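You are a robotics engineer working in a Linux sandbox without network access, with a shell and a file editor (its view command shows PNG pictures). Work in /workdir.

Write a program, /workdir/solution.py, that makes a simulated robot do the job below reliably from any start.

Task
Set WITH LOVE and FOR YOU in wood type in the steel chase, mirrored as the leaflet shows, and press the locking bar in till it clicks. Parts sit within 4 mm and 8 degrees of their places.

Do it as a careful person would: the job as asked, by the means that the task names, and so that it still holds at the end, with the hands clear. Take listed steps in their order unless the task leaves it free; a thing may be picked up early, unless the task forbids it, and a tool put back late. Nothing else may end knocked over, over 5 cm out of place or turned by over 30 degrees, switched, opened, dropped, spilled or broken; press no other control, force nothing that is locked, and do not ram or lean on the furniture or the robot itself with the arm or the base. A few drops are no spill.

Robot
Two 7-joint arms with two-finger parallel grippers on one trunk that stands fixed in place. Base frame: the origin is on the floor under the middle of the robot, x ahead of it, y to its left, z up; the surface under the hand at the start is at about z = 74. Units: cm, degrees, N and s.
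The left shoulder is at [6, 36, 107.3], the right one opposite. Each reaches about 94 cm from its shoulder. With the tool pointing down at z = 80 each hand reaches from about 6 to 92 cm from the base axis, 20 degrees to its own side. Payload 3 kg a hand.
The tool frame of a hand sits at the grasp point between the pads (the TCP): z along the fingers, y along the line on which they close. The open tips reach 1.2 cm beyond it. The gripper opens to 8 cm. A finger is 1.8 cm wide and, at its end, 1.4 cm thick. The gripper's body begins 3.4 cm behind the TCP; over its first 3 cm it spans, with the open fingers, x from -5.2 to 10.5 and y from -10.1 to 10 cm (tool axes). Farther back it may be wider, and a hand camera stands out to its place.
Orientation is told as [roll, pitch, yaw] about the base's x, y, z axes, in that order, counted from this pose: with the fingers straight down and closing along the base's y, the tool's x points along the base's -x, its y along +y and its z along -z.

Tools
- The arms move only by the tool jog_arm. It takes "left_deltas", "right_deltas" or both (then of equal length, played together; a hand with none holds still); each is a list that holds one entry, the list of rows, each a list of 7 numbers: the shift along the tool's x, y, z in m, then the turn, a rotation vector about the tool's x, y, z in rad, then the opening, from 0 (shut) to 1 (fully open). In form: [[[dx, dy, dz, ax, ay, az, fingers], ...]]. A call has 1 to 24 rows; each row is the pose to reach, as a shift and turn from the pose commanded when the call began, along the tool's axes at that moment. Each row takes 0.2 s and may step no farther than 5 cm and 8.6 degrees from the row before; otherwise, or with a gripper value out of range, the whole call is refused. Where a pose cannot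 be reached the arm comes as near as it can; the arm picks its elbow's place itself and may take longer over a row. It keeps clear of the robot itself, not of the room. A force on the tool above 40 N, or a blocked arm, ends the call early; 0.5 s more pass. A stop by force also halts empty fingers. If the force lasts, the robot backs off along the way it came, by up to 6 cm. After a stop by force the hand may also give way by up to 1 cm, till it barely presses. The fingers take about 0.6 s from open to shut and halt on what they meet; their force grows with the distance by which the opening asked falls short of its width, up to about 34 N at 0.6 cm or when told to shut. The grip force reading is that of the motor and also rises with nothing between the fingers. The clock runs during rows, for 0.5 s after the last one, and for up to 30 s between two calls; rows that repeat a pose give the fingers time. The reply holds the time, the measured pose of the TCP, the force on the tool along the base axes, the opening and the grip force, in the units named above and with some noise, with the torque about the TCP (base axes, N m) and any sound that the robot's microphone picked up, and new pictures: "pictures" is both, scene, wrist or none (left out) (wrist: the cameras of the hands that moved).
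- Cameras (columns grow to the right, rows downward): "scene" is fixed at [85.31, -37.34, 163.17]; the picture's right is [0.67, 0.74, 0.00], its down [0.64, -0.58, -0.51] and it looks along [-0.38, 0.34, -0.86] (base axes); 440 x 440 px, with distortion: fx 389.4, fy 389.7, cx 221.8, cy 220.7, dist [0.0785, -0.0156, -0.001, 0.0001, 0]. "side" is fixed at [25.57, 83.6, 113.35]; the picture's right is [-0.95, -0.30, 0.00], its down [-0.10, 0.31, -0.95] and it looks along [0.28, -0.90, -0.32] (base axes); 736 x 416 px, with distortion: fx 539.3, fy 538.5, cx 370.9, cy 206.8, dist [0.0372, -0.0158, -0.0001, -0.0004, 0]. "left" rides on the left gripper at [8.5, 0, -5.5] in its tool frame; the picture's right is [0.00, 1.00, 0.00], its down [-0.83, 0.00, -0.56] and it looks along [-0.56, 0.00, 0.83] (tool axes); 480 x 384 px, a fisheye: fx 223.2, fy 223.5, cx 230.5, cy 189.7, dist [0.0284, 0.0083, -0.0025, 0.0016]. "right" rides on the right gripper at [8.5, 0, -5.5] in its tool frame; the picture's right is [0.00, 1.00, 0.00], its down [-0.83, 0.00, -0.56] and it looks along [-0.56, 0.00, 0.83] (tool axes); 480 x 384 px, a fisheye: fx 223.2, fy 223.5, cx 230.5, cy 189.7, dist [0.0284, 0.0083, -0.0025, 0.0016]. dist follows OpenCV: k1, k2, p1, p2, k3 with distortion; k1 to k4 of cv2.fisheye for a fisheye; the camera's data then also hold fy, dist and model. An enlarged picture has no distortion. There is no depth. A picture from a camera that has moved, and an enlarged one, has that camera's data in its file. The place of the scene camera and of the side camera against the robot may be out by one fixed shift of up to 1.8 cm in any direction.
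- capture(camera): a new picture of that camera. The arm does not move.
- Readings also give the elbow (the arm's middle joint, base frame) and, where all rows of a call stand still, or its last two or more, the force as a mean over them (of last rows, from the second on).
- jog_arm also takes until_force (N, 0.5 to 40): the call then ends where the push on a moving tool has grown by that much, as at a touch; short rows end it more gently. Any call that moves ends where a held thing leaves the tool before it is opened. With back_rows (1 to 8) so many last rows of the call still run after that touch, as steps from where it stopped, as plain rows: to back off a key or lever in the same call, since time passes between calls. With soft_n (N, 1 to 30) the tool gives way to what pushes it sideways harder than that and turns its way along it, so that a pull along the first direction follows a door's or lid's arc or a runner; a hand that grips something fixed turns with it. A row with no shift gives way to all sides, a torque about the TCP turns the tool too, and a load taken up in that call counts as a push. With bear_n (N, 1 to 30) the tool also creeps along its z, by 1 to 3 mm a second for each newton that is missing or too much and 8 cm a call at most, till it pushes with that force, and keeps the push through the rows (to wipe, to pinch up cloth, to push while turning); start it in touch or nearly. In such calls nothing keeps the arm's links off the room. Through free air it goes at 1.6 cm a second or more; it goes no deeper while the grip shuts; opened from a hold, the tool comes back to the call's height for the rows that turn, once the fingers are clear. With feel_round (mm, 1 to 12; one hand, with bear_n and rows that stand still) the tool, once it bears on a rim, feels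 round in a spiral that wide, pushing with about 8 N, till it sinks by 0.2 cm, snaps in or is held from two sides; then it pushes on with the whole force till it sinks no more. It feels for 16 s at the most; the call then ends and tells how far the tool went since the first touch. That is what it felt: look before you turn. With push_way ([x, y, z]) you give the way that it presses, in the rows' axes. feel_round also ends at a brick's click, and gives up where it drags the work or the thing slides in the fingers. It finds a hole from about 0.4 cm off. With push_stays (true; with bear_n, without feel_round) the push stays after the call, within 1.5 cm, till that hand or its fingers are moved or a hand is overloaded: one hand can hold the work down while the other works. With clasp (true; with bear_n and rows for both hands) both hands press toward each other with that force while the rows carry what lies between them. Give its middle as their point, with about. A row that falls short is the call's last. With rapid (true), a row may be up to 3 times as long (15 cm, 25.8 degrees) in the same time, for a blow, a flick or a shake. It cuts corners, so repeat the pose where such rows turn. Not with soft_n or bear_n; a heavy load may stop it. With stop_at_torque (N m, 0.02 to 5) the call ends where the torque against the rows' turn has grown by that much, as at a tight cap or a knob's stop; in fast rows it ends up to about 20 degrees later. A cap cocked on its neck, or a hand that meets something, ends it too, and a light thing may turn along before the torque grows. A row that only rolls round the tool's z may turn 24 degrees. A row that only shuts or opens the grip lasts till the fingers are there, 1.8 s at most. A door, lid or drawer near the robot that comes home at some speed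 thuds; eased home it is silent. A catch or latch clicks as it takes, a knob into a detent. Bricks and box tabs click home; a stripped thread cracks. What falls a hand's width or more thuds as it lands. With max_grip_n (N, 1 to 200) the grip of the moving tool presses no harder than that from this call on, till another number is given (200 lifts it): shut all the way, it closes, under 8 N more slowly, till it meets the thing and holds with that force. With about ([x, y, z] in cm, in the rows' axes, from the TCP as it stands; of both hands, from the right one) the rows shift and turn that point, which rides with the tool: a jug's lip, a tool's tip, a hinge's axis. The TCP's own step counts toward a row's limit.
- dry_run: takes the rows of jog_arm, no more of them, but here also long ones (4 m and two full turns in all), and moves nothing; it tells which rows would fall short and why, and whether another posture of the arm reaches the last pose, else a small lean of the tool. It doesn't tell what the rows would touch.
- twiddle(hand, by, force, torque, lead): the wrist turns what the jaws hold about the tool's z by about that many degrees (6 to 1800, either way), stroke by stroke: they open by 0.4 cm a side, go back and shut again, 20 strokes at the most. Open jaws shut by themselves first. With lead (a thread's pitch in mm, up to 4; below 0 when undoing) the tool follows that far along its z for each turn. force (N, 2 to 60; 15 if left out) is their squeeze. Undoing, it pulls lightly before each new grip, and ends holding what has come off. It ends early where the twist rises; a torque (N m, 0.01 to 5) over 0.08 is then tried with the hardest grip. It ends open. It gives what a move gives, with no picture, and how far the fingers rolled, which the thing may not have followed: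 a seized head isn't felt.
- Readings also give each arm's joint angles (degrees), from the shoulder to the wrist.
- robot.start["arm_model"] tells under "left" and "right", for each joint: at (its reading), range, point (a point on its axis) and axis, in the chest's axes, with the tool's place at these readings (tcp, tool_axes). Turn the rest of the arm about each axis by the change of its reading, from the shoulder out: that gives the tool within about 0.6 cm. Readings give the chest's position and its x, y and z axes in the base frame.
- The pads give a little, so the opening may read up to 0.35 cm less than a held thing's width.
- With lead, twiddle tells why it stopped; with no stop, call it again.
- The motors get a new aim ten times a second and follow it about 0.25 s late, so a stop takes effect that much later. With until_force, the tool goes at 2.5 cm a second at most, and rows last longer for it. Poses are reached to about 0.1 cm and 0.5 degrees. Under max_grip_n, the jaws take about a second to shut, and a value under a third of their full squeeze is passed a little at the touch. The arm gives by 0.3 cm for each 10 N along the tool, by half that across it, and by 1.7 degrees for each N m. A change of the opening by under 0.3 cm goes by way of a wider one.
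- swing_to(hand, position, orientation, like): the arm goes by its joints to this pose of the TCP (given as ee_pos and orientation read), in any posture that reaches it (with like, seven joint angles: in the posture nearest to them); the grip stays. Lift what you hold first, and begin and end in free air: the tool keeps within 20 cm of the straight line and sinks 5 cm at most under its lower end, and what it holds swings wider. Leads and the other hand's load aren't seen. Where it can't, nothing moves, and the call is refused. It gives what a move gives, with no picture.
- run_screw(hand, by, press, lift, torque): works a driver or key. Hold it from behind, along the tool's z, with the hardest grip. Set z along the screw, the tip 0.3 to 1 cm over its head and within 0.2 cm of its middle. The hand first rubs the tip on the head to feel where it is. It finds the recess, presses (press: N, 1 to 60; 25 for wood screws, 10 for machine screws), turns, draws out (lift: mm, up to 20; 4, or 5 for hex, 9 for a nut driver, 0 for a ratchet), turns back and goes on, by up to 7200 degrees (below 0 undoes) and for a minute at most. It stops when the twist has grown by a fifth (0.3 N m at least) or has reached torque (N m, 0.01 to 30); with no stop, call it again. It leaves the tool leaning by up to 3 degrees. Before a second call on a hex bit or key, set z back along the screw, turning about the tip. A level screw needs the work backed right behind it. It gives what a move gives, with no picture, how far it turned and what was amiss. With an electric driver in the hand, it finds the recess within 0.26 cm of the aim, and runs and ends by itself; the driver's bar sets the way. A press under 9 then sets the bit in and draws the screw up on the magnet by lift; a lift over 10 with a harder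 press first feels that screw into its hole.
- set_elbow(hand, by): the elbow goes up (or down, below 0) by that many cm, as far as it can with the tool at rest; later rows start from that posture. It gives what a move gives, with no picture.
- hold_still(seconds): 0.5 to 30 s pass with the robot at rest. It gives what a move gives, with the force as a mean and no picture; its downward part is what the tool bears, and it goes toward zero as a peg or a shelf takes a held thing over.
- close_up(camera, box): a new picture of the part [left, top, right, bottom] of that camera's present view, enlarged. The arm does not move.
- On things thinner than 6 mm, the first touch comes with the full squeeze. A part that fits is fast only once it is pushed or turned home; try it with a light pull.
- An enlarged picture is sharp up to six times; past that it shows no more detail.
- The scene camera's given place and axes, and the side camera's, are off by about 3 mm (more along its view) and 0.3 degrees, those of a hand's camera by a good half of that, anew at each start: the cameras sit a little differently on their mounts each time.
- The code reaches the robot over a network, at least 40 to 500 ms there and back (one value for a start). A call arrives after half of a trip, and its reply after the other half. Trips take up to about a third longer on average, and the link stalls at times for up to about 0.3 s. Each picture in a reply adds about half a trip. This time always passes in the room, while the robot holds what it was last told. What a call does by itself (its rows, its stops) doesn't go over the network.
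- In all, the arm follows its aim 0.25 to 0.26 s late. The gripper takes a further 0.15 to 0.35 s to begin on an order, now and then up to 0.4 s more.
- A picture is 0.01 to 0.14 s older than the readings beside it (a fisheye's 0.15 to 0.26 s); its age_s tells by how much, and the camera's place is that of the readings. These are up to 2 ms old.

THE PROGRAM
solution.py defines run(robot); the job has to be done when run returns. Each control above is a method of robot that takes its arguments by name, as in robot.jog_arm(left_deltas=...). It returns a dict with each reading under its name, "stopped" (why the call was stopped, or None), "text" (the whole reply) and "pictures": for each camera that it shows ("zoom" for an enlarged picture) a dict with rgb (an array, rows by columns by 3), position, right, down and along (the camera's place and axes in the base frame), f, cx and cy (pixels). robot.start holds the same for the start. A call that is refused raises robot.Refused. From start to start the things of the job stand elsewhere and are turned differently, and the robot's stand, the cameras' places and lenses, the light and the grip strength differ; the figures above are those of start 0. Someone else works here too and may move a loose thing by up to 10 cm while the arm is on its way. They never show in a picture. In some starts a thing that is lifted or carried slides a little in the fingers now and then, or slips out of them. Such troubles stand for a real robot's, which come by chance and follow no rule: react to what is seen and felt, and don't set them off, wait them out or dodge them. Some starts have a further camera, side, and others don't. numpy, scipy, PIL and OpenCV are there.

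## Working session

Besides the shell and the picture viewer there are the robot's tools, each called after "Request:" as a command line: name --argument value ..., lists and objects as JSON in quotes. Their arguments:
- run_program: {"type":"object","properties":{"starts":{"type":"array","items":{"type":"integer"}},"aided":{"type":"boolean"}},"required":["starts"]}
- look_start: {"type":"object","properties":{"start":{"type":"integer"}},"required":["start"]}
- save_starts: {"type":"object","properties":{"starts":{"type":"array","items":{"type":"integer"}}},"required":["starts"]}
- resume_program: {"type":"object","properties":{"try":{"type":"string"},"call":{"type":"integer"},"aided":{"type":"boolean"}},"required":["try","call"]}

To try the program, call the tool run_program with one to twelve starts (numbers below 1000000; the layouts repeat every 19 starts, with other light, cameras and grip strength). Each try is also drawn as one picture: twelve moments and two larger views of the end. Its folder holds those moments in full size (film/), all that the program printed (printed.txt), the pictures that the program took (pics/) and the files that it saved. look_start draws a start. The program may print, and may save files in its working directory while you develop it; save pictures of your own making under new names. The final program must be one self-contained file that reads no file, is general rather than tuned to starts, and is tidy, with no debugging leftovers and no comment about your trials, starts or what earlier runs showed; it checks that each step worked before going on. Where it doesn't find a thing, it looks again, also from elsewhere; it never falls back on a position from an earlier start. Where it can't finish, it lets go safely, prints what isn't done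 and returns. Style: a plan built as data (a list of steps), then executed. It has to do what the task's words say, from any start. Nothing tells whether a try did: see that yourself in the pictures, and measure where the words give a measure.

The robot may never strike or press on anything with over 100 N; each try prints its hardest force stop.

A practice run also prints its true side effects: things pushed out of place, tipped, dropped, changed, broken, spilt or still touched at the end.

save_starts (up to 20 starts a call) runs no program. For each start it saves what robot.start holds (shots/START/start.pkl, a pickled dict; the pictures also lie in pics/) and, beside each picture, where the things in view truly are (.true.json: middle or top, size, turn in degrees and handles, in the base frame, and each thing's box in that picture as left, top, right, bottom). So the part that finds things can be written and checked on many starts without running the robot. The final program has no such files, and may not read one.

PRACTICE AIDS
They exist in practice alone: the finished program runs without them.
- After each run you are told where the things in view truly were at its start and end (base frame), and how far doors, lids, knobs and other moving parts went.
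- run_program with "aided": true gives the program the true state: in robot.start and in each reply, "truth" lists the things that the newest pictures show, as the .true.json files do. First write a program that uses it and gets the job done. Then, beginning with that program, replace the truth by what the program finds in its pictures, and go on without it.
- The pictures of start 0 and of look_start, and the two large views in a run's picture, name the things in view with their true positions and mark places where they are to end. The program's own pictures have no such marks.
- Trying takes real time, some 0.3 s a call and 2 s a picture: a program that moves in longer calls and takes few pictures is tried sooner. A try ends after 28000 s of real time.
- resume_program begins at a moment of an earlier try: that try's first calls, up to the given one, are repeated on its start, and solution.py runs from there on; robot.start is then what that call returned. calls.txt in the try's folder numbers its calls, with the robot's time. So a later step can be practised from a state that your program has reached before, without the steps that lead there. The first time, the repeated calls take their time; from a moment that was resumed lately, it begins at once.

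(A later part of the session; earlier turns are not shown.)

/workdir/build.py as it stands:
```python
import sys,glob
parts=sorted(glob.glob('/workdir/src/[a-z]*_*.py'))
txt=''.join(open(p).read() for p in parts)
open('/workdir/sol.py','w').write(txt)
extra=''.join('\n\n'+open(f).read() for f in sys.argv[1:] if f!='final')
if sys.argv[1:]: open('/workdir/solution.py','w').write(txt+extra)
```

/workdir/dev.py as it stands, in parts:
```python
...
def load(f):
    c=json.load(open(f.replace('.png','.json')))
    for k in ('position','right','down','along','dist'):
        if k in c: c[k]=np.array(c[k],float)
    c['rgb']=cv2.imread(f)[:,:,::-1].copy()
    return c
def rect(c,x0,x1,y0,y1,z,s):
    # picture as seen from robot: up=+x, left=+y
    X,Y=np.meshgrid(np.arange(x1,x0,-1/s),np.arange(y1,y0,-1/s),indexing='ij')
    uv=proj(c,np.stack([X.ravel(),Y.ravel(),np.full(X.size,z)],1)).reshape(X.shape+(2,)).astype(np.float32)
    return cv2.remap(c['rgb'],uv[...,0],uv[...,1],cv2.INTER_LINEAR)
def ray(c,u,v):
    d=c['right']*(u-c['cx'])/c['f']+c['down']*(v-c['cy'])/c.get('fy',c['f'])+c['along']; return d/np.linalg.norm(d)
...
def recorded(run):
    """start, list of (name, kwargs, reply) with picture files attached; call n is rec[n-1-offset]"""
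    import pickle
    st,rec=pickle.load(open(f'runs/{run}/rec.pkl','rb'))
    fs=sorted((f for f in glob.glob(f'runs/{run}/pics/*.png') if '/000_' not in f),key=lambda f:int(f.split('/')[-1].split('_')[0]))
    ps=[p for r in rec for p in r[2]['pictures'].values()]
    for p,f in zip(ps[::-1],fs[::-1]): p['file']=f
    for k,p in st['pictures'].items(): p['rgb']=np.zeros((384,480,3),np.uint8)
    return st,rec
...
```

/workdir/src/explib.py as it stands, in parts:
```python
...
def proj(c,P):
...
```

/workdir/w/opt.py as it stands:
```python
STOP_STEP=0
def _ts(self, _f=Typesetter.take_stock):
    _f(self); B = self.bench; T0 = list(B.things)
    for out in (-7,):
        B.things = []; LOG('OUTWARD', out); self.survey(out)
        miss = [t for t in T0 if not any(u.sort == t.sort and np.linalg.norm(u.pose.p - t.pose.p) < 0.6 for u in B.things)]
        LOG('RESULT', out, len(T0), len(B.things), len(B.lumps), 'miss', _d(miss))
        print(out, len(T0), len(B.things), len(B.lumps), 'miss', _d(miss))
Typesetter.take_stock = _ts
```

Request:
run_program --starts '[300,301,302,303,304,305,306,307,308,309,310,311]'

```text
start 300: the program ran to its end; ended at 1448 s after 962 calls; force stops 0; side effects: none; picture: runs/026_start300/film.png
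truly, at the start (base frame, cm): spacing bar middle [41.9, -11.2, 75.5], turned -89.0 degrees; letter w block middle [60.1, 22.1, 76.1], turned -45.0 degrees; letter i block middle [64.9, -16.5, 74.6], turned -49.0 degrees; letter t block middle [55.5, -38.3, 75.0], turned 104.0 degrees; letter h block middle [43.4, 23.3, 76.1], turned -24.0 degrees; space block middle [39.2, -26.5, 75.9], turned 125.0 degrees; letter l block middle [45.4, -40.9, 75.2], turned 9.0 degrees; letter o block middle [65.4, 12.3, 75.2], turned -118.0 degrees; letter v block middle [31.6, -18.8, 75.2], turned -65.0 degrees; letter e block middle [44.9, 12.6, 76.1], turned 8.0 degrees; heart block middle [36.3, -39.8, 75.2], turned -140.0 degrees; letter f block middle [74.5, -30.6, 75.2], turned 78.0 degrees; letter o block middle [39.7, 31.6, 75.2], turned -90.0 degrees; letter r block middle [54.3, 11.5, 76.1], turned 68.0 degrees; space block middle [39.2, -32.7, 75.9], turned 59.0 degrees; letter y block middle [44.3, 31.3, 75.2], turned -171.0 degrees
truly, at the end (base frame, cm): spacing bar middle [52.3, -4.6, 75.8], turned -90.0 degrees; letter w block middle [54.4, -12.2, 76.4], turned -90.0 degrees; letter i block middle [54.4, -9.9, 76.4], turned -91.0 degrees; letter t block middle [54.4, -8.3, 76.4], turned -91.0 degrees; letter h block middle [54.4, -6.1, 76.4], turned -91.0 degrees; space block middle [54.4, -4.3, 76.2], turned -91.0 degrees; letter l block middle [54.5, -2.6, 76.4], turned -91.0 degrees; letter o block middle [50.3, -0.9, 76.4], turned -90.0 degrees; letter v block middle [54.5, 1.7, 76.4], turned -91.0 degrees; letter e block middle [54.5, 3.8, 76.4], turned -91.0 degrees; heart block middle [50.3, 3.6, 76.4], turned -90.0 degrees; letter f block middle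 [50.2, -10.7, 76.4], turned -90.0 degrees; letter o block middle [50.2, -8.7, 76.4], turned -90.0 degrees; letter r block middle [50.2, -6.5, 76.4], turned -90.0 degrees; space block middle [50.2, -4.8, 76.2], turned 90.0 degrees; letter y block middle [50.3, -3.0, 76.4], turned -90.0 degrees
Both lines are set and locked.

start 301: the program ran to its end; ended at 1036 s after 861 calls; force stops 0; side effects: none; picture: runs/026_start301/film.png
truly, at the start (base frame, cm): spacing bar middle [40.2, -2.3, 75.5], turned 89.0 degrees; letter w block middle [52.7, -14.5, 76.1], turned 176.0 degrees; letter i block middle [34.8, -19.5, 76.1], turned -96.0 degrees; letter t block middle [34.6, -34.1, 75.2], turned -100.0 degrees; letter h block middle [60.7, 12.4, 75.2], turned -51.0 degrees; space block middle [55.1, -24.5, 75.9], turned 162.0 degrees; letter l block middle [48.7, -28.0, 76.1], turned -132.0 degrees; letter o block middle [57.4, -0.4, 76.1], turned -152.0 degrees; letter v block middle [54.6, -36.0, 75.2], turned -123.0 degrees; letter e block middle [31.5, 26.9, 76.1], turned -68.0 degrees; heart block middle [28.4, -11.1, 75.2], turned -44.0 degrees; letter f block middle [27.4, -16.3, 75.2], turned -152.0 degrees; letter o block middle [40.6, 36.9, 75.2], turned -148.0 degrees; letter r block middle [57.0, 28.3, 76.1], turned -113.0 degrees; space block middle [61.5, -21.7, 75.0], turned 3.0 degrees; letter y block middle [62.7, 26.5, 75.2], turned 48.0 degrees
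truly, at the end (base frame, cm): spacing bar middle [47.2, 0.5, 75.8], turned 90.0 degrees; letter w block middle [49.3, -7.2, 76.4], turned -90.0 degrees; letter i block middle [49.3, -4.9, 76.4], turned -90.0 degrees; letter t block middle [49.3, -3.3, 76.4], turned -90.0 degrees; letter h block middle [49.3, -1.2, 76.4], turned -90.0 degrees; space block middle [49.3, 0.6, 76.2], turned -90.0 degrees; letter l block middle [49.3, 2.3, 76.4], turned -90.0 degrees; letter o block middle [49.3, 4.3, 76.4], turned -90.0 degrees; letter v block middle [49.3, 6.5, 76.4], turned -90.0 degrees; letter e block middle [49.3, 8.8, 76.4], turned -90.0 degrees; heart block middle [45.0, 8.7, 76.4], turned -90.0 degrees; letter f block middle [45.1, -5.8, 76.4], turned -90.0 degrees; letter o block middle [45.2, 4.1, 76.4], turned -90.0 degrees; letter r block middle [45.0, -1.6, 76.4], turned -90.0 degrees; space block middle [45.0, 0.2, 76.2], turned 90.0 degrees; letter y block middle [45.1, 2.0, 76.4], turned -90.0 degrees
Both lines are set and locked.

start 302: the program ran to its end; ended at 1601 s after 1093 calls; force stops 0; side effects: none; picture: runs/026_start302/film.png
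truly, at the start (base frame, cm): spacing bar middle [37.9, 0.5, 75.5], turned -89.0 degrees; letter w block middle [61.0, 3.3, 75.3], turned -110.0 degrees; letter i block middle [26.6, -23.0, 75.2], turned -158.0 degrees; letter t block middle [41.1, -22.8, 76.1], turned -57.0 degrees; letter h block middle [28.1, 9.1, 75.2], turned -65.0 degrees; space block middle [36.5, -33.3, 75.0], turned 44.0 degrees; letter l block middle [28.9, -34.3, 75.2], turned 25.0 degrees; letter o block middle [51.5, 37.9, 75.2], turned -59.0 degrees; letter v block middle [52.3, -27.4, 76.1], turned 37.0 degrees; letter e block middle [32.4, -12.4, 76.1], turned -146.0 degrees; heart block middle [36.3, -19.3, 76.1], turned -126.0 degrees; letter f block middle [26.8, -12.0, 75.2], turned 129.0 degrees; letter o block middle [57.8, 11.3, 76.1], turned -123.0 degrees; letter r block middle [37.9, 28.0, 76.1], turned 36.0 degrees; space block middle [28.1, -0.4, 75.0], turned -99.0 degrees; letter y block middle [54.7, 24.3, 76.1], turned 106.0 degrees
truly, at the end (base frame, cm): spacing bar middle [47.3, 0.5, 75.8], turned -90.0 degrees; letter w block middle [49.3, -7.2, 76.4], turned -90.0 degrees; letter i block middle [49.3, -4.9, 76.4], turned -90.0 degrees; letter t block middle [49.3, -3.2, 76.4], turned -90.0 degrees; letter h block middle [49.3, -1.1, 76.4], turned -90.0 degrees; space block middle [49.3, 0.7, 76.2], turned 90.0 degrees; letter l block middle [49.3, 2.4, 76.4], turned -90.0 degrees; letter o block middle [49.3, 4.4, 76.4], turned -90.0 degrees; letter v block middle [49.3, 6.7, 76.4], turned -90.0 degrees; letter e block middle [49.3, 8.8, 76.4], turned -90.0 degrees; heart block middle [45.2, -7.7, 76.4], turned -90.0 degrees; letter f block middle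 [45.1, -5.7, 76.4], turned -90.0 degrees; letter o block middle [45.1, 4.3, 76.4], turned -90.0 degrees; letter r block middle [45.2, -1.4, 76.4], turned -90.0 degrees; space block middle [45.2, 0.4, 76.2], turned 90.0 degrees; letter y block middle [45.1, 2.1, 76.4], turned -90.0 degrees
Trouble: the V slipped out of the fingers.
Both lines are set and locked.

start 303: the program ran to its end; ended at 1550 s after 1012 calls; force stops 0; side effects: none; picture: runs/026_start303/film.png
truly, at the start (base frame, cm): spacing bar middle [49.5, 15.9, 75.5], turned -6.0 degrees; letter w block middle [48.8, 26.1, 76.1], turned -92.0 degrees; letter i block middle [38.7, -14.9, 76.1], turned 164.0 degrees; letter t block middle [65.2, -12.4, 75.2], turned -119.0 degrees; letter h block middle [51.4, 37.0, 75.2], turned -16.0 degrees; space block middle [31.8, -2.3, 75.0], turned 119.0 degrees; letter l block middle [49.7, -28.3, 76.1], turned -31.0 degrees; letter o block middle [31.6, 26.8, 75.2], turned 162.0 degrees; letter v block middle [48.5, -35.9, 75.2], turned 85.0 degrees; letter e block middle [33.4, 21.4, 75.2], turned -27.0 degrees; heart block middle [47.1, -23.2, 76.1], turned -106.0 degrees; letter f block middle [62.6, -35.5, 75.2], turned -60.0 degrees; letter o block middle [65.9, 16.6, 75.2], turned -96.0 degrees; letter r block middle [66.4, 25.3, 75.2], turned 34.0 degrees; space block middle [36.8, -30.2, 75.9], turned -143.0 degrees; letter y block middle [33.5, 15.4, 75.2], turned -110.0 degrees
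truly, at the end (base frame, cm): spacing bar middle [52.1, 0.5, 75.8], turned 90.0 degrees; letter w block middle [54.2, -7.2, 76.4], turned -90.0 degrees; letter i block middle [54.2, -5.0, 76.4], turned -90.0 degrees; letter t block middle [54.2, -3.3, 76.4], turned -90.0 degrees; letter h block middle [54.2, -1.2, 76.4], turned -90.0 degrees; space block middle [50.0, 0.2, 76.2], turned -90.0 degrees; letter l block middle [54.2, 2.3, 76.4], turned -90.0 degrees; letter o block middle [54.2, 4.3, 76.4], turned 90.0 degrees; letter v block middle [54.2, 6.6, 76.4], turned -90.0 degrees; letter e block middle [54.2, 8.8, 76.4], turned -90.0 degrees; heart block middle [50.1, 8.6, 76.4], turned -90.0 degrees; letter f block middle [50.0, -5.8, 76.4], turned -90.0 degrees; letter o block middle [50.0, 4.1, 76.4], turned -90.0 degrees; letter r block middle [50.0, -1.6, 76.4], turned -90.0 degrees; space block middle [54.2, 0.6, 76.2], turned -90.0 degrees; letter y block middle [50.0, 1.9, 76.4], turned -90.0 degrees
Trouble: the fingers did not get hold of the W.
Both lines are set and locked.

start 304: the program ran to its end; ended at 1725 s after 1285 calls; force stops 0; side effects: none; picture: runs/026_start304/film.png
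truly, at the start (base frame, cm): spacing bar middle [52.9, 0.5, 75.5], turned -89.0 degrees; letter w block middle [58.0, 15.4, 76.1], turned -18.0 degrees; letter i block middle [75.6, 1.1, 74.6], turned 73.0 degrees; letter t block middle [63.9, -36.3, 75.2], turned 170.0 degrees; letter h block middle [43.9, 12.5, 75.6], turned 82.0 degrees; space block middle [64.5, -32.9, 74.7], turned -151.0 degrees; letter l block middle [45.6, -15.3, 76.1], turned 113.0 degrees; letter o block middle [51.9, 36.2, 75.2], turned -180.0 degrees; letter v block middle [53.3, -32.3, 75.2], turned 10.0 degrees; letter e block middle [41.8, -2.9, 75.2], turned -118.0 degrees; heart block middle [69.9, -21.0, 76.1], turned -51.0 degrees; letter f block middle [41.5, -10.6, 75.2], turned 56.0 degrees; letter o block middle [61.5, 26.7, 76.1], turned 82.0 degrees; letter r block middle [43.2, 24.6, 75.2], turned -40.0 degrees; space block middle [75.7, -1.7, 75.0], turned 177.0 degrees; letter y block middle [41.7, 7.0, 75.2], turned -62.0 degrees
truly, at the end (base frame, cm): spacing bar middle [62.2, 0.6, 75.8], turned -90.0 degrees; letter w block middle [64.3, -7.1, 76.4], turned -90.0 degrees; letter i block middle [64.3, -4.9, 76.4], turned 90.0 degrees; letter t block middle [64.3, -3.2, 76.4], turned -90.0 degrees; letter h block middle [64.3, -1.1, 76.4], turned -90.0 degrees; space block middle [60.1, 0.3, 76.2], turned 90.0 degrees; letter l block middle [64.3, 2.4, 76.4], turned -90.0 degrees; letter o block middle [60.1, -3.7, 76.4], turned -90.0 degrees; letter v block middle [64.3, 6.7, 76.4], turned -90.0 degrees; letter e block middle [64.3, 8.8, 76.4], turned -90.0 degrees; heart block middle [60.1, -7.7, 76.4], turned -90.0 degrees; letter f block middle [60.1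, -5.7, 76.4], turned -90.0 degrees; letter o block middle [64.3, 4.5, 76.4], turned 90.0 degrees; letter r block middle [60.1, -1.5, 76.4], turned -90.0 degrees; space block middle [64.3, 0.7, 76.2], turned -90.0 degrees; letter y block middle [60.1, 2.0, 76.4], turned -90.0 degrees
Trouble: the locking bar slipped out of the fingers.
Trouble: the left hand met something on its way.
Both lines are set and locked.

start 305: the program ran to its end; ended at 1695 s after 1274 calls; force stops 0; side effects: none; picture: runs/026_start305/film.png
truly, at the start (base frame, cm): spacing bar middle [27.2, -8.0, 74.6], turned -99.0 degrees; letter w block middle [36.1, 11.8, 76.1], turned 74.0 degrees; letter i block middle [56.7, -33.6, 76.1], turned 173.0 degrees; letter t block middle [51.6, -40.4, 76.1], turned 169.0 degrees; letter h block middle [59.7, -1.6, 75.2], turned -10.0 degrees; space block middle [37.0, -0.8, 75.9], turned 102.0 degrees; letter l block middle [42.0, -45.5, 75.2], turned -70.0 degrees; letter o block middle [53.8, 18.0, 76.1], turned 163.0 degrees; letter v block middle [28.0, -21.8, 75.2], turned -165.0 degrees; letter e block middle [39.5, -12.4, 76.1], turned 147.0 degrees; heart block middle [39.9, -39.4, 76.1], turned 89.0 degrees; letter f block middle [54.4, -29.5, 76.1], turned 72.0 degrees; letter o block middle [61.6, 16.9, 75.2], turned 65.0 degrees; letter r block middle [48.3, 9.4, 76.1], turned 127.0 degrees; space block middle [61.9, -34.7, 75.0], turned -64.0 degrees; letter y block middle [54.3, 8.7, 76.1], turned 83.0 degrees
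truly, at the end (base frame, cm): spacing bar middle [47.3, -9.5, 75.8], turned -90.0 degrees; letter w block middle [49.3, -17.2, 76.4], turned -90.0 degrees; letter i block middle [49.3, -14.9, 76.4], turned -90.0 degrees; letter t block middle [49.3, -13.2, 76.4], turned -90.0 degrees; letter h block middle [49.3, -11.1, 76.4], turned -90.0 degrees; space block middle [49.4, -9.3, 76.2], turned 90.0 degrees; letter l block middle [49.4, -7.7, 76.4], turned -90.0 degrees; letter o block middle [49.4, -5.6, 76.4], turned 90.0 degrees; letter v block middle [49.4, -3.4, 76.4], turned -90.0 degrees; letter e block middle [49.4, -1.2, 76.4], turned -90.0 degrees; heart block middle [45.1, -17.7, 76.4], turned -90.0 degrees; letter f block middle [45.1, -15.7, 76.4], turned -90.0 degrees; letter o block middle [45.2, -5.9, 76.4], turned -90.0 degrees; letter r block middle [45.1, -11.5, 76.4], turned -90.0 degrees; space block middle [45.1, -9.8, 76.2], turned 90.0 degrees; letter y block middle [45.1, -8.0, 76.4], turned -90.0 degrees
Trouble: the U slipped out of the fingers.
Both lines are set and locked.

start 306: the program ran to its end; ended at 1762 s after 1421 calls; force stops 0; side effects: none; picture: runs/026_start306/film.png
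truly, at the start (base frame, cm): spacing bar middle [42.9, -4.5, 75.5], turned -89.0 degrees; letter w block middle [58.6, 23.7, 76.1], turned 118.0 degrees; letter i block middle [32.7, -3.0, 75.2], turned -9.0 degrees; letter t block middle [62.4, -32.8, 76.1], turned 137.0 degrees; letter h block middle [46.2, 27.6, 75.7], turned 43.0 degrees; space block middle [35.7, 10.2, 75.9], turned -6.0 degrees; letter l block middle [38.2, -3.8, 76.1], turned 135.0 degrees; letter o block middle [40.3, 28.9, 75.1], turned -22.0 degrees; letter v block middle [31.6, -23.6, 75.2], turned -22.0 degrees; letter e block middle [32.5, -10.4, 75.3], turned 101.0 degrees; heart block middle [36.6, -20.1, 76.1], turned -45.0 degrees; letter f block middle [33.8, -38.1, 75.2], turned 67.0 degrees; letter o block middle [43.1, -19.3, 76.1], turned -5.0 degrees; letter r block middle [56.5, 33.3, 75.2], turned 119.0 degrees; space block middle [56.0, -35.1, 75.9], turned -115.0 degrees; letter y block middle [49.0, 15.6, 76.1], turned 96.0 degrees
truly, at the end (base frame, cm): spacing bar middle [52.2, -4.5, 75.8], turned -90.0 degrees; letter w block middle [54.3, -12.1, 76.4], turned -90.0 degrees; letter i block middle [54.3, -9.9, 76.4], turned 90.0 degrees; letter t block middle [54.3, -8.2, 76.4], turned -90.0 degrees; letter h block middle [54.3, -6.1, 76.4], turned -90.0 degrees; space block middle [54.3, -4.2, 76.2], turned 90.0 degrees; letter l block middle [54.2, -2.6, 76.4], turned -90.0 degrees; letter o block middle [50.0, -8.6, 76.4], turned -90.0 degrees; letter v block middle [54.2, 1.7, 76.4], turned -90.0 degrees; letter e block middle [54.2, 3.7, 76.4], turned -90.0 degrees; heart block middle [50.0, -12.7, 76.4], turned -90.0 degrees; letter f block middle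 [50.1, -10.7, 76.4], turned -90.0 degrees; letter o block middle [54.2, -0.5, 76.4], turned 90.0 degrees; letter r block middle [50.1, -6.5, 76.4], turned -90.0 degrees; space block middle [50.1, -4.7, 76.2], turned -90.0 degrees; letter y block middle [50.1, -2.9, 76.4], turned -90.0 degrees
Trouble: the O slipped out of the fingers.
Trouble: the heart slipped out of the fingers.
Trouble: the left hand met something on its way.
Trouble: the heart slipped out of the fingers.
Both lines are set and locked.

start 307: the program ran to its end; ended at 1589 s after 1111 calls; force stops 0; side effects: none; picture: runs/026_start307/film.png
truly, at the start (base frame, cm): spacing bar middle [37.9, 0.5, 75.5], turned -89.0 degrees; letter w block middle [30.5, -3.9, 76.1], turned -64.0 degrees; letter i block middle [32.8, -22.4, 76.1], turned -38.0 degrees; letter t block middle [62.7, -29.3, 75.2], turned 139.0 degrees; letter h block middle [41.8, 20.3, 76.1], turned -12.0 degrees; space block middle [59.8, 0.8, 75.0], turned -166.0 degrees; letter l block middle [52.2, -35.8, 75.2], turned 117.0 degrees; letter o block middle [27.9, 13.7, 75.2], turned 6.0 degrees; letter v block middle [31.0, -18.0, 76.1], turned -161.0 degrees; letter e block middle [57.8, 8.8, 76.1], turned 88.0 degrees; heart block middle [26.8, -23.1, 75.2], turned -77.0 degrees; letter f block middle [54.6, -22.2, 76.1], turned -50.0 degrees; letter o block middle [47.6, 22.6, 76.1], turned 22.0 degrees; letter r block middle [34.8, 26.9, 76.1], turned 49.0 degrees; space block middle [39.9, -16.4, 75.9], turned -164.0 degrees; letter y block middle [62.3, 28.1, 75.2], turned 145.0 degrees
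truly, at the end (base frame, cm): spacing bar middle [47.2, 0.6, 75.8], turned -90.0 degrees; letter w block middle [49.3, -7.2, 76.4], turned -90.0 degrees; letter i block middle [49.3, -4.8, 76.4], turned -90.0 degrees; letter t block middle [49.3, -3.2, 76.4], turned -90.0 degrees; letter h block middle [49.2, -1.1, 76.4], turned -90.0 degrees; space block middle [45.1, 0.2, 76.2], turned 90.0 degrees; letter l block middle [49.2, 2.4, 76.4], turned -90.0 degrees; letter o block middle [45.1, -3.7, 76.4], turned 90.0 degrees; letter v block middle [49.2, 6.7, 76.4], turned -90.0 degrees; letter e block middle [49.2, 8.8, 76.4], turned -90.0 degrees; heart block middle [45.0, -7.7, 76.4], turned -90.0 degrees; letter f block middle [45.0, -5.7, 76.4], turned -90.0 degrees; letter o block middle [49.2, 4.5, 76.4], turned 90.0 degrees; letter r block middle [45.1, -1.5, 76.4], turned -90.0 degrees; space block middle [49.2, 0.8, 76.2], turned -90.0 degrees; letter y block middle [45.1, 2.0, 76.4], turned -90.0 degrees
Trouble: the heart is not where it was.
Trouble: the R slipped out of the fingers.
Both lines are set and locked.

start 308: the program ran to its end; ended at 1776 s after 1288 calls; force stops 0; side effects: none; picture: runs/026_start308/film.png
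truly, at the start (base frame, cm): spacing bar middle [39.2, -25.1, 74.6], turned 88.0 degrees; letter w block middle [71.4, 24.7, 75.2], turned -151.0 degrees; letter i block middle [43.0, -32.1, 76.1], turned 109.0 degrees; letter t block middle [64.1, -39.8, 75.2], turned -69.0 degrees; letter h block middle [54.9, 11.6, 76.1], turned 10.0 degrees; space block middle [45.5, 11.6, 75.9], turned 100.0 degrees; letter l block middle [44.6, -42.3, 75.2], turned -54.0 degrees; letter o block middle [44.3, 19.8, 76.1], turned -46.0 degrees; letter v block middle [71.0, -23.0, 75.1], turned 10.0 degrees; letter e block middle [70.2, -2.5, 75.2], turned -67.0 degrees; heart block middle [67.2, -11.5, 76.1], turned 114.0 degrees; letter f block middle [71.0, -31.3, 75.2], turned -72.0 degrees; letter o block middle [44.7, 31.6, 75.2], turned -120.0 degrees; letter r block middle [39.1, 10.7, 75.7], turned -56.0 degrees; space block middle [60.4, -33.9, 75.9], turned -56.0 degrees; letter y block middle [61.5, 30.0, 75.2], turned 142.0 degrees
truly, at the end (base frame, cm): spacing bar middle [57.3, -4.6, 75.8], turned -90.0 degrees; letter w block middle [59.3, -12.2, 76.4], turned -90.0 degrees; letter i block middle [59.3, -9.9, 76.4], turned -90.0 degrees; letter t block middle [59.3, -8.3, 76.4], turned -90.0 degrees; letter h block middle [59.3, -6.2, 76.4], turned -90.0 degrees; space block middle [55.2, -4.8, 76.2], turned 90.0 degrees; letter l block middle [59.3, -2.7, 76.4], turned -90.0 degrees; letter o block middle [59.3, -0.6, 76.4], turned -90.0 degrees; letter v block middle [59.3, 1.7, 76.4], turned -90.0 degrees; letter e block middle [59.3, 3.8, 76.4], turned -90.0 degrees; heart block middle [55.2, 3.7, 76.4], turned -90.0 degrees; letter f block middle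 [55.2, -10.8, 76.4], turned -90.0 degrees; letter o block middle [55.2, -0.9, 76.4], turned -90.0 degrees; letter r block middle [55.2, -6.6, 76.4], turned -90.0 degrees; space block middle [59.3, -4.3, 76.2], turned -90.0 degrees; letter y block middle [55.1, -3.1, 76.4], turned -90.0 degrees
Trouble: the fingers did not get hold of the W.
Both lines are set and locked.

start 309: the program ran to its end; ended at 1499 s after 1203 calls; force stops 0; side effects: none; picture: runs/026_start309/film.png
truly, at the start (base frame, cm): spacing bar middle [52.9, 0.5, 75.5], turned -89.0 degrees; letter w block middle [63.8, 25.0, 76.1], turned -179.0 degrees; letter i block middle [43.7, -35.1, 75.2], turned 35.0 degrees; letter t block middle [59.1, -31.5, 75.7], turned -151.0 degrees; letter h block middle [73.0, 7.8, 76.1], turned -106.0 degrees; space block middle [42.1, -17.2, 75.0], turned -57.0 degrees; letter l block middle [67.8, -15.4, 76.1], turned -15.0 degrees; letter o block middle [72.4, -1.6, 76.1], turned 76.0 degrees; letter v block middle [69.1, -35.0, 75.2], turned 85.0 degrees; letter e block middle [69.9, 26.5, 76.1], turned 153.0 degrees; heart block middle [58.1, -35.9, 75.2], turned 32.0 degrees; letter f block middle [75.3, -27.4, 75.2], turned 12.0 degrees; letter o block middle [55.6, 17.4, 76.1], turned -137.0 degrees; letter r block middle [68.7, 37.9, 75.2], turned 38.0 degrees; space block middle [74.5, -35.6, 75.0], turned -10.0 degrees; letter y block middle [43.2, 21.0, 75.2], turned -61.0 degrees
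truly, at the end (base frame, cm): spacing bar middle [62.2, 0.6, 75.8], turned -90.0 degrees; letter w block middle [64.3, -7.2, 76.4], turned -90.0 degrees; letter i block middle [64.3, -4.9, 76.4], turned 90.0 degrees; letter t block middle [64.3, -3.2, 76.4], turned -90.0 degrees; letter h block middle [64.3, -1.1, 76.4], turned -90.0 degrees; space block middle [60.1, 0.3, 76.2], turned 90.0 degrees; letter l block middle [64.3, 2.4, 76.4], turned -90.0 degrees; letter o block middle [60.1, 4.2, 76.4], turned -90.0 degrees; letter v block middle [64.3, 6.7, 76.4], turned -90.0 degrees; letter e block middle [64.3, 8.8, 76.4], turned -90.0 degrees; heart block middle [60.1, 8.7, 76.4], turned -90.0 degrees; letter f block middle [60.1, -5.7, 76.4], turned -90.0 degrees; letter o block middle [64.3, 4.4, 76.4], turned -90.0 degrees; letter r block middle [60.1, -1.5, 76.4], turned -90.0 degrees; space block middle [64.3, 0.7, 76.2], turned -90.0 degrees; letter y block middle [60.0, 2.0, 76.4], turned -90.0 degrees
Trouble: the E is not where it was.
Both lines are set and locked.

start 310: the program ran to its end; ended at 1566 s after 1286 calls; force stops 0; side effects: none; picture: runs/026_start310/film.png
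truly, at the start (base frame, cm): spacing bar middle [38.6, -0.3, 75.5], turned 97.0 degrees; letter w block middle [59.7, 14.8, 75.7], turned -152.0 degrees; letter i block middle [28.3, -3.2, 75.2], turned 98.0 degrees; letter t block middle [55.4, -32.1, 75.6], turned -26.0 degrees; letter h block middle [38.9, 18.7, 76.1], turned 20.0 degrees; space block middle [37.9, -28.2, 75.9], turned 114.0 degrees; letter l block middle [28.4, -14.3, 75.2], turned 80.0 degrees; letter o block middle [33.1, 26.8, 76.1], turned -7.0 degrees; letter v block middle [28.4, -20.1, 75.2], turned 43.0 degrees; letter e block middle [57.7, 32.8, 75.6], turned 141.0 degrees; heart block middle [33.1, 15.1, 76.1], turned -60.0 degrees; letter f block middle [39.0, -21.4, 76.1], turned 165.0 degrees; letter o block middle [34.7, 34.3, 75.3], turned -177.0 degrees; letter r block middle [47.0, 38.2, 75.2], turned -76.0 degrees; space block middle [49.5, -35.5, 75.0], turned -4.0 degrees; letter y block middle [27.8, 21.2, 75.2], turned -2.0 degrees
truly, at the end (base frame, cm): spacing bar middle [47.3, 0.4, 75.8], turned 90.0 degrees; letter w block middle [49.4, -7.1, 76.4], turned -90.0 degrees; letter i block middle [49.4, -4.9, 76.4], turned 90.0 degrees; letter t block middle [49.3, -3.2, 76.4], turned -90.0 degrees; letter h block middle [49.3, -1.1, 76.4], turned -90.0 degrees; space block middle [49.3, 0.7, 76.2], turned -90.0 degrees; letter l block middle [49.3, 2.3, 76.4], turned -90.0 degrees; letter o block middle [45.2, -3.6, 76.4], turned 90.0 degrees; letter v block middle [49.3, 6.6, 76.4], turned -90.0 degrees; letter e block middle [49.3, 8.8, 76.4], turned -90.0 degrees; heart block middle [45.1, -7.8, 76.4], turned -90.0 degrees; letter f block middle [45.1,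 -5.7, 76.4], turned -90.0 degrees; letter o block middle [45.2, 4.2, 76.4], turned -91.0 degrees; letter r block middle [45.1, -1.5, 76.4], turned -90.0 degrees; space block middle [45.2, 0.3, 76.2], turned 90.0 degrees; letter y block middle [45.2, 2.0, 76.4], turned -91.0 degrees
Trouble: the locking bar is not where it was.
Both lines are set and locked.

start 311: the program ran to its end; ended at 1771 s after 1310 calls; force stops 0; side effects: none; picture: runs/026_start311/film.png
truly, at the start (base frame, cm): spacing bar middle [52.9, 0.5, 75.5], turned -89.0 degrees; letter w block middle [43.7, 16.0, 75.6], turned 153.0 degrees; letter i block middle [42.9, -24.0, 75.2], turned -77.0 degrees; letter t block middle [75.7, -7.0, 75.0], turned -112.0 degrees; letter h block middle [63.0, 35.1, 75.2], turned 92.0 degrees; space block middle [77.7, -30.5, 75.0], turned -13.0 degrees; letter l block middle [47.1, -18.7, 76.1], turned 130.0 degrees; letter o block middle [47.8, 31.1, 76.1], turned 91.0 degrees; letter v block middle [72.1, -36.3, 75.2], turned -3.0 degrees; letter e block middle [70.9, 26.3, 76.1], turned -72.0 degrees; heart block middle [70.6, 13.9, 76.1], turned -85.0 degrees; letter f block middle [76.1, -0.9, 74.9], turned -15.0 degrees; letter o block middle [54.0, 22.8, 76.1], turned -53.0 degrees; letter r block middle [61.4, 21.2, 76.1], turned -90.0 degrees; space block middle [71.2, -25.4, 75.9], turned 145.0 degrees; letter y block middle [43.9, 25.5, 75.6], turned 120.0 degrees
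truly, at the end (base frame, cm): spacing bar middle [62.4, 0.5, 75.8], turned -90.0 degrees; letter w block middle [64.5, -7.2, 76.4], turned -90.0 degrees; letter i block middle [64.5, -5.0, 76.4], turned -90.0 degrees; letter t block middle [64.5, -3.3, 76.4], turned -90.0 degrees; letter h block middle [64.5, -1.2, 76.4], turned -90.0 degrees; space block middle [60.3, 0.2, 76.2], turned 90.0 degrees; letter l block middle [64.5, 2.3, 76.4], turned -90.0 degrees; letter o block middle [60.2, -3.7, 76.4], turned 90.0 degrees; letter v block middle [64.5, 6.5, 76.4], turned -90.0 degrees; letter e block middle [64.5, 8.7, 76.4], turned -90.0 degrees; heart block middle [60.2, -7.8, 76.4], turned -90.0 degrees; letter f block middle [60.2, -5.8, 76.4], turned -90.0 degrees; letter o block middle [64.5, 4.3, 76.4], turned -90.0 degrees; letter r block middle [60.3, -1.6, 76.4], turned -90.0 degrees; space block middle [64.5, 0.6, 76.2], turned -90.0 degrees; letter y block middle [60.3, 1.9, 76.4], turned -90.0 degrees
Trouble: the heart slipped out of the fingers.
Both lines are set and locked.
```

```bash
cd /workdir; ls runs/026_start300 runs/026_start300/film; head -5 runs/026_start304/calls.txt | cut -c1-250; ls runs/026_start304/pics | tail -4; grep -n -i "stop\|block" runs/026_start304/calls.txt | head -5 | cut -c1-250
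```

```text
runs/026_start300:
calls.txt
film
film.png
pics
printed.txt
solution.py

runs/026_start300/film:
00_0s.png
01_46s.png
02_85s.png
03_168s.png
04_243s.png
05_351s.png
06_488s.png
07_672s.png
08_878s.png
09_1085s.png
10_1271s.png
11_1448s.png
1 1.8 s jog_arm
2 3.8 s jog_arm
3 4.0 s capture
4 6.5 s jog_arm
5 6.7 s capture
988_zoom.json
988_zoom.png
989_left.json
989_left.png
```

View /workdir/runs/026_start304/film.png

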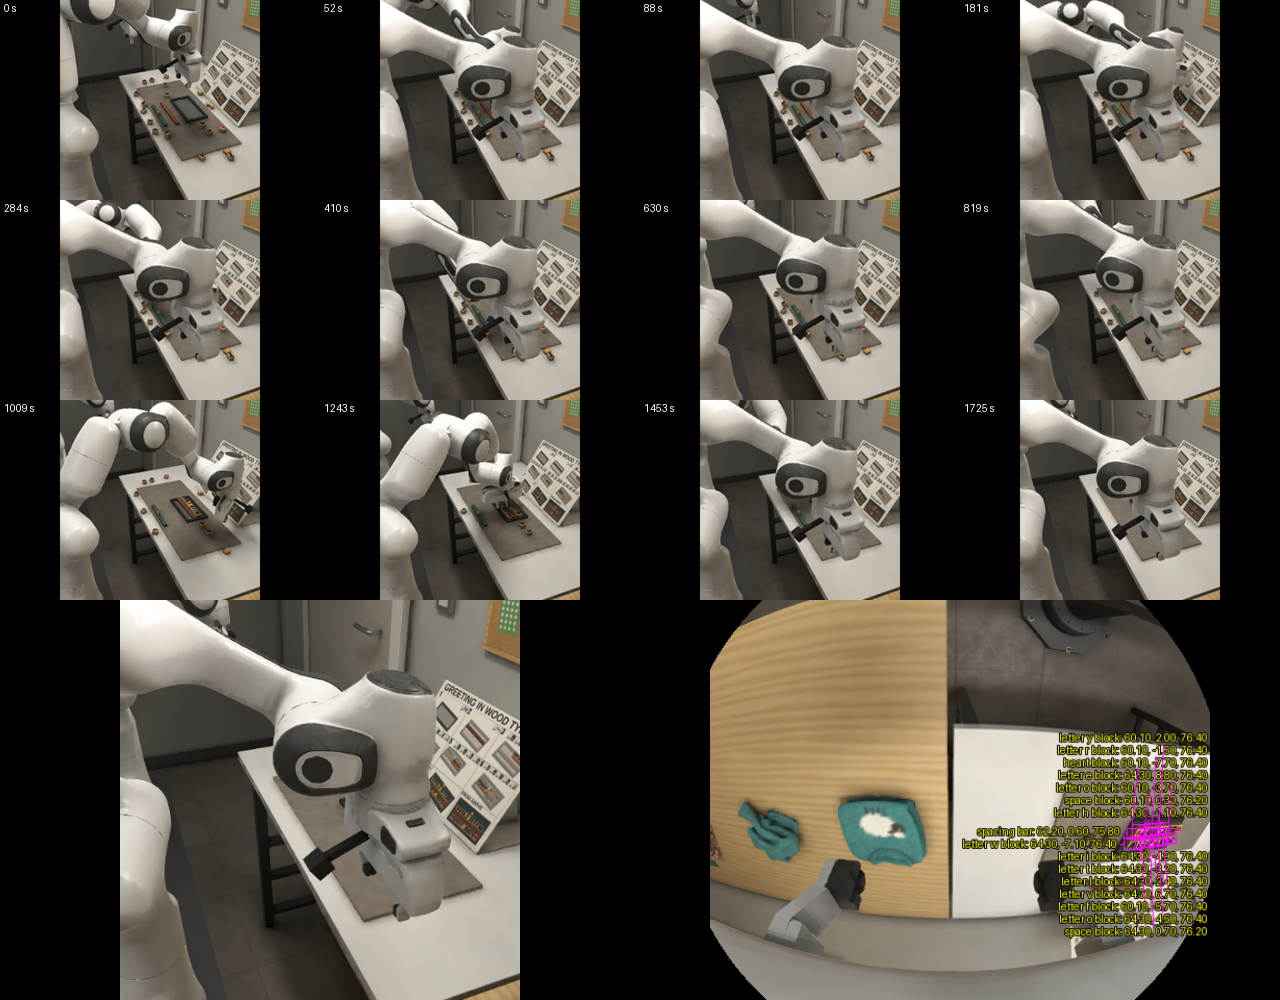

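```bash
cd /workdir; cat > t75.py <<'EOF'
"""top view of the finished form from the last close-ups: t75.py RUN..."""
from dev import *
ims=[]
for run in sys.argv[1:]:
    fs=sorted((f for f in glob.glob(f'runs/{run}/pics/*.png') if '/000_' not in f),key=lambda f:int(f.split('/')[-1].split('_')[0]))
    last=[]
    for f in fs[::-1]:
        if 'zoom' not in f: break
        last.append(f)
    cs=[load(f) for f in last[:19]]
    hits=[]
    for c in cs:
        d=ray(c,c['rgb'].shape[1]/2,c['rgb'].shape[0]/2); hits.append(c['position']+d*(76.3-c['position'][2])/d[2])
    hits=np.array(hits); m=(hits.min(0)+hits.max(0))/2; s=20
    x0,x1,y0,y1=m[0]-4.6,m[0]+7.4,m[1]-11,m[1]+11
    X,Y=np.meshgrid(np.arange(x1,x0,-1/s),np.arange(y1,y0,-1/s),indexing='ij'); out=np.zeros(X.shape+(3,),np.uint8); best=np.full(X.shape,1e9)
    for c,h in zip(cs,hits):
        uv=proj(c,np.stack([X.ravel(),Y.ravel(),np.full(X.size,77.45)],1)).reshape(X.shape+(2,)); H,W=c['rgb'].shape[:2]
        ok=(uv[...,0]>0)&(uv[...,0]<W-1)&(uv[...,1]>0)&(uv[...,1]<H-1); d=np.where(ok,np.hypot(X-h[0],Y-h[1]),1e9)
        im=rect(c,x0,x1,y0,y1,77.45,s); out[d<best]=im[d<best]; best=np.minimum(d,best)
    out=cv2.resize(out[:,:,::-1],(440,240)); cv2.putText(out,run[-3:],(3,14),0,0.5,(0,255,255),1); ims.append(out)
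while len(ims)%3: ims.append(ims[0]*0)
cv2.imwrite('w/a.png',np.vstack([np.hstack(ims[i:i+3]) for i in range(0,len(ims),3)]))
EOF
python3 t75.py 026_start3{00..11}
```

```text
(no output)
```

View /workdir/w/a.png

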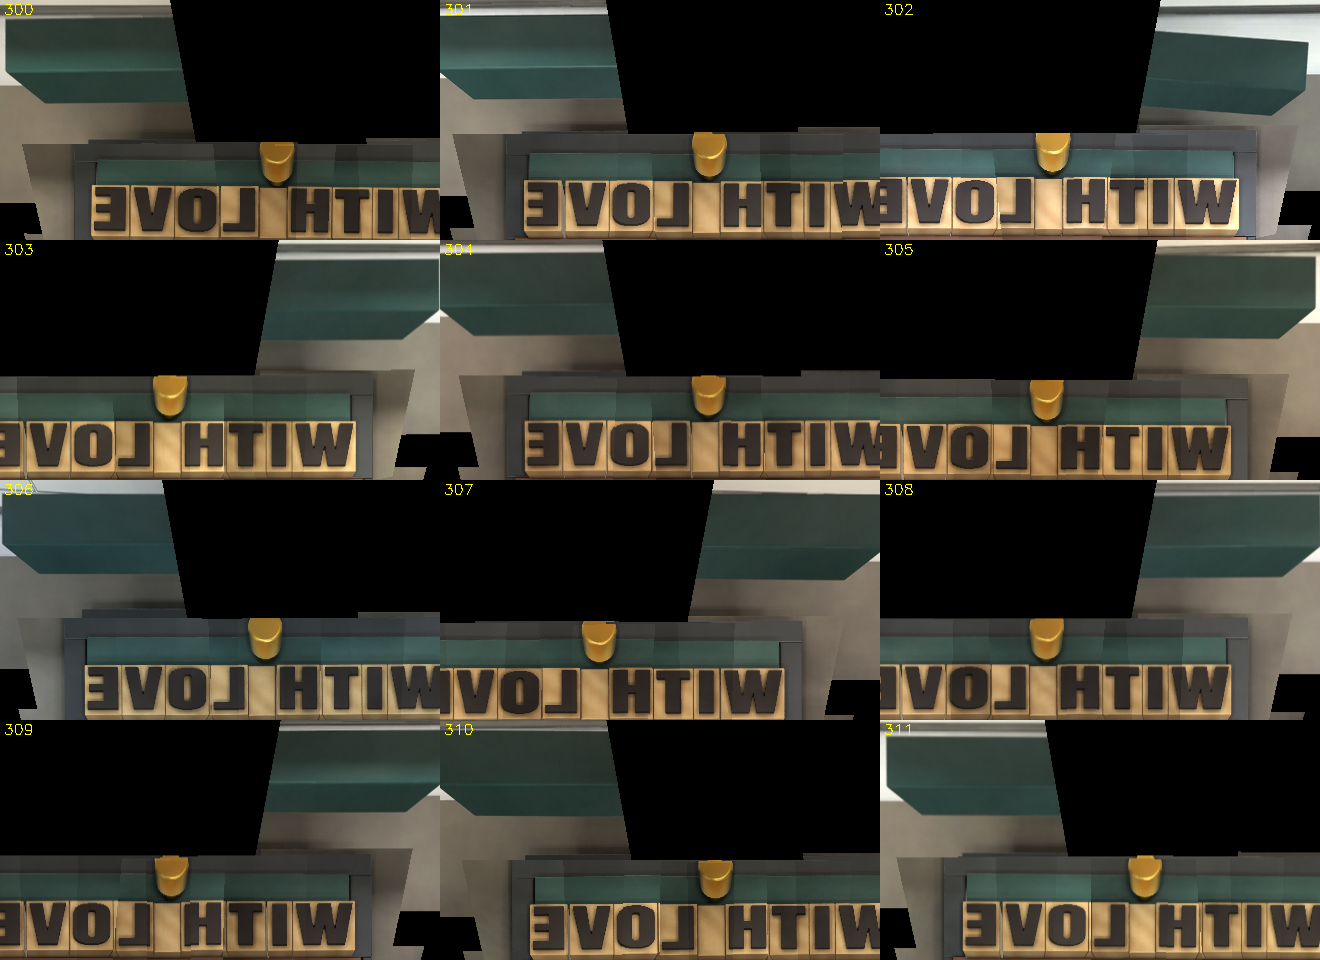

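```bash
cd /workdir; sed -i 's/last\[:19\]/last[:18]/' t75.py; python3 t75.py 026_start3{00..11}
```

```text
(no output)
```

View /workdir/w/a.png

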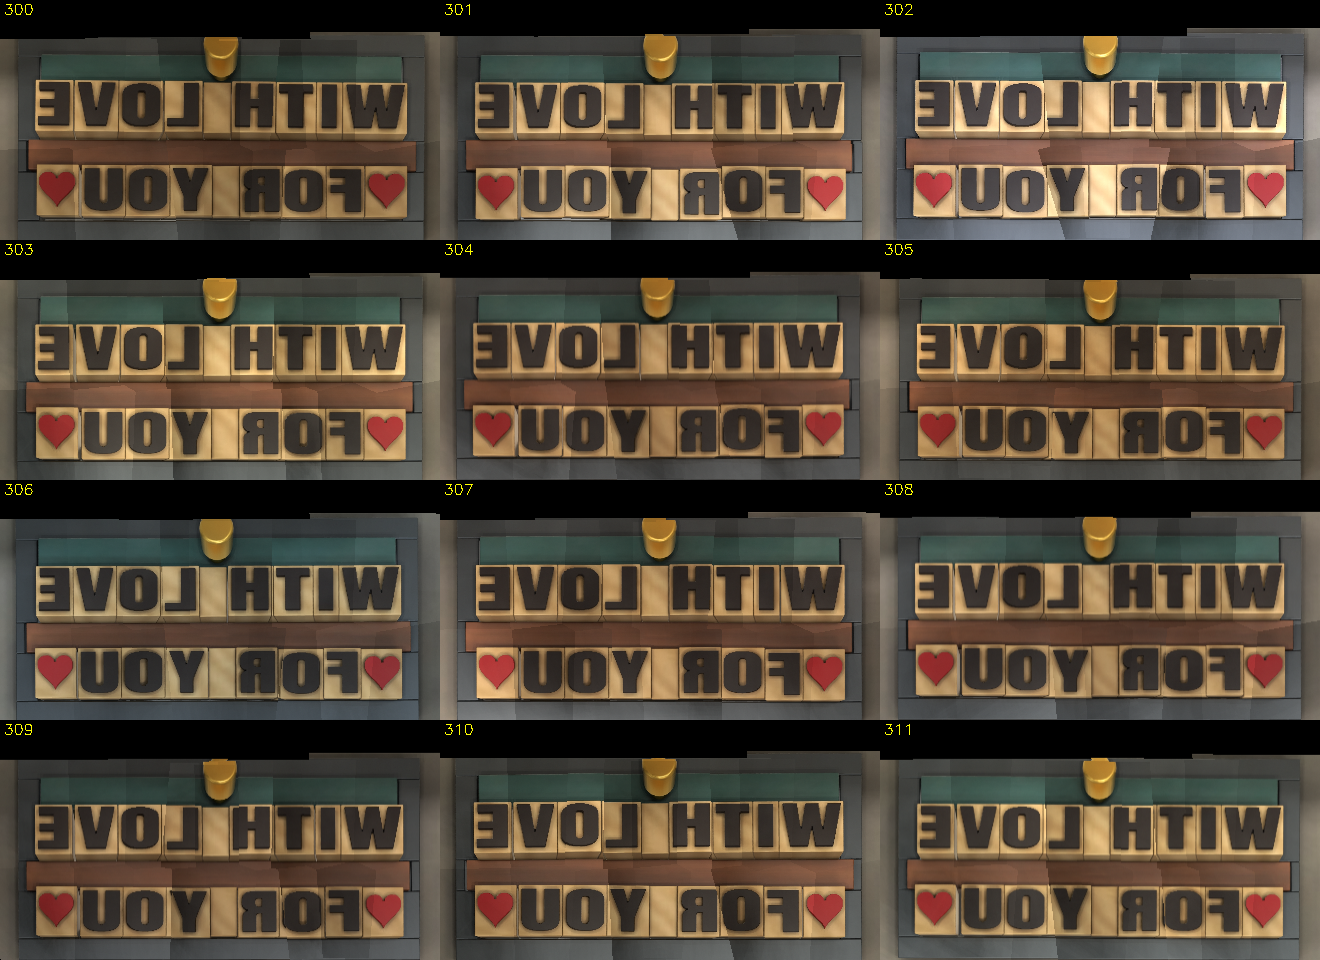

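```bash
cd /workdir; cp solution.py w/bak/final_026.py; echo STOP_STEP=99 > w/opt.py; python3 build.py dbg.py w/opt.py
```

```text
(no output)
```

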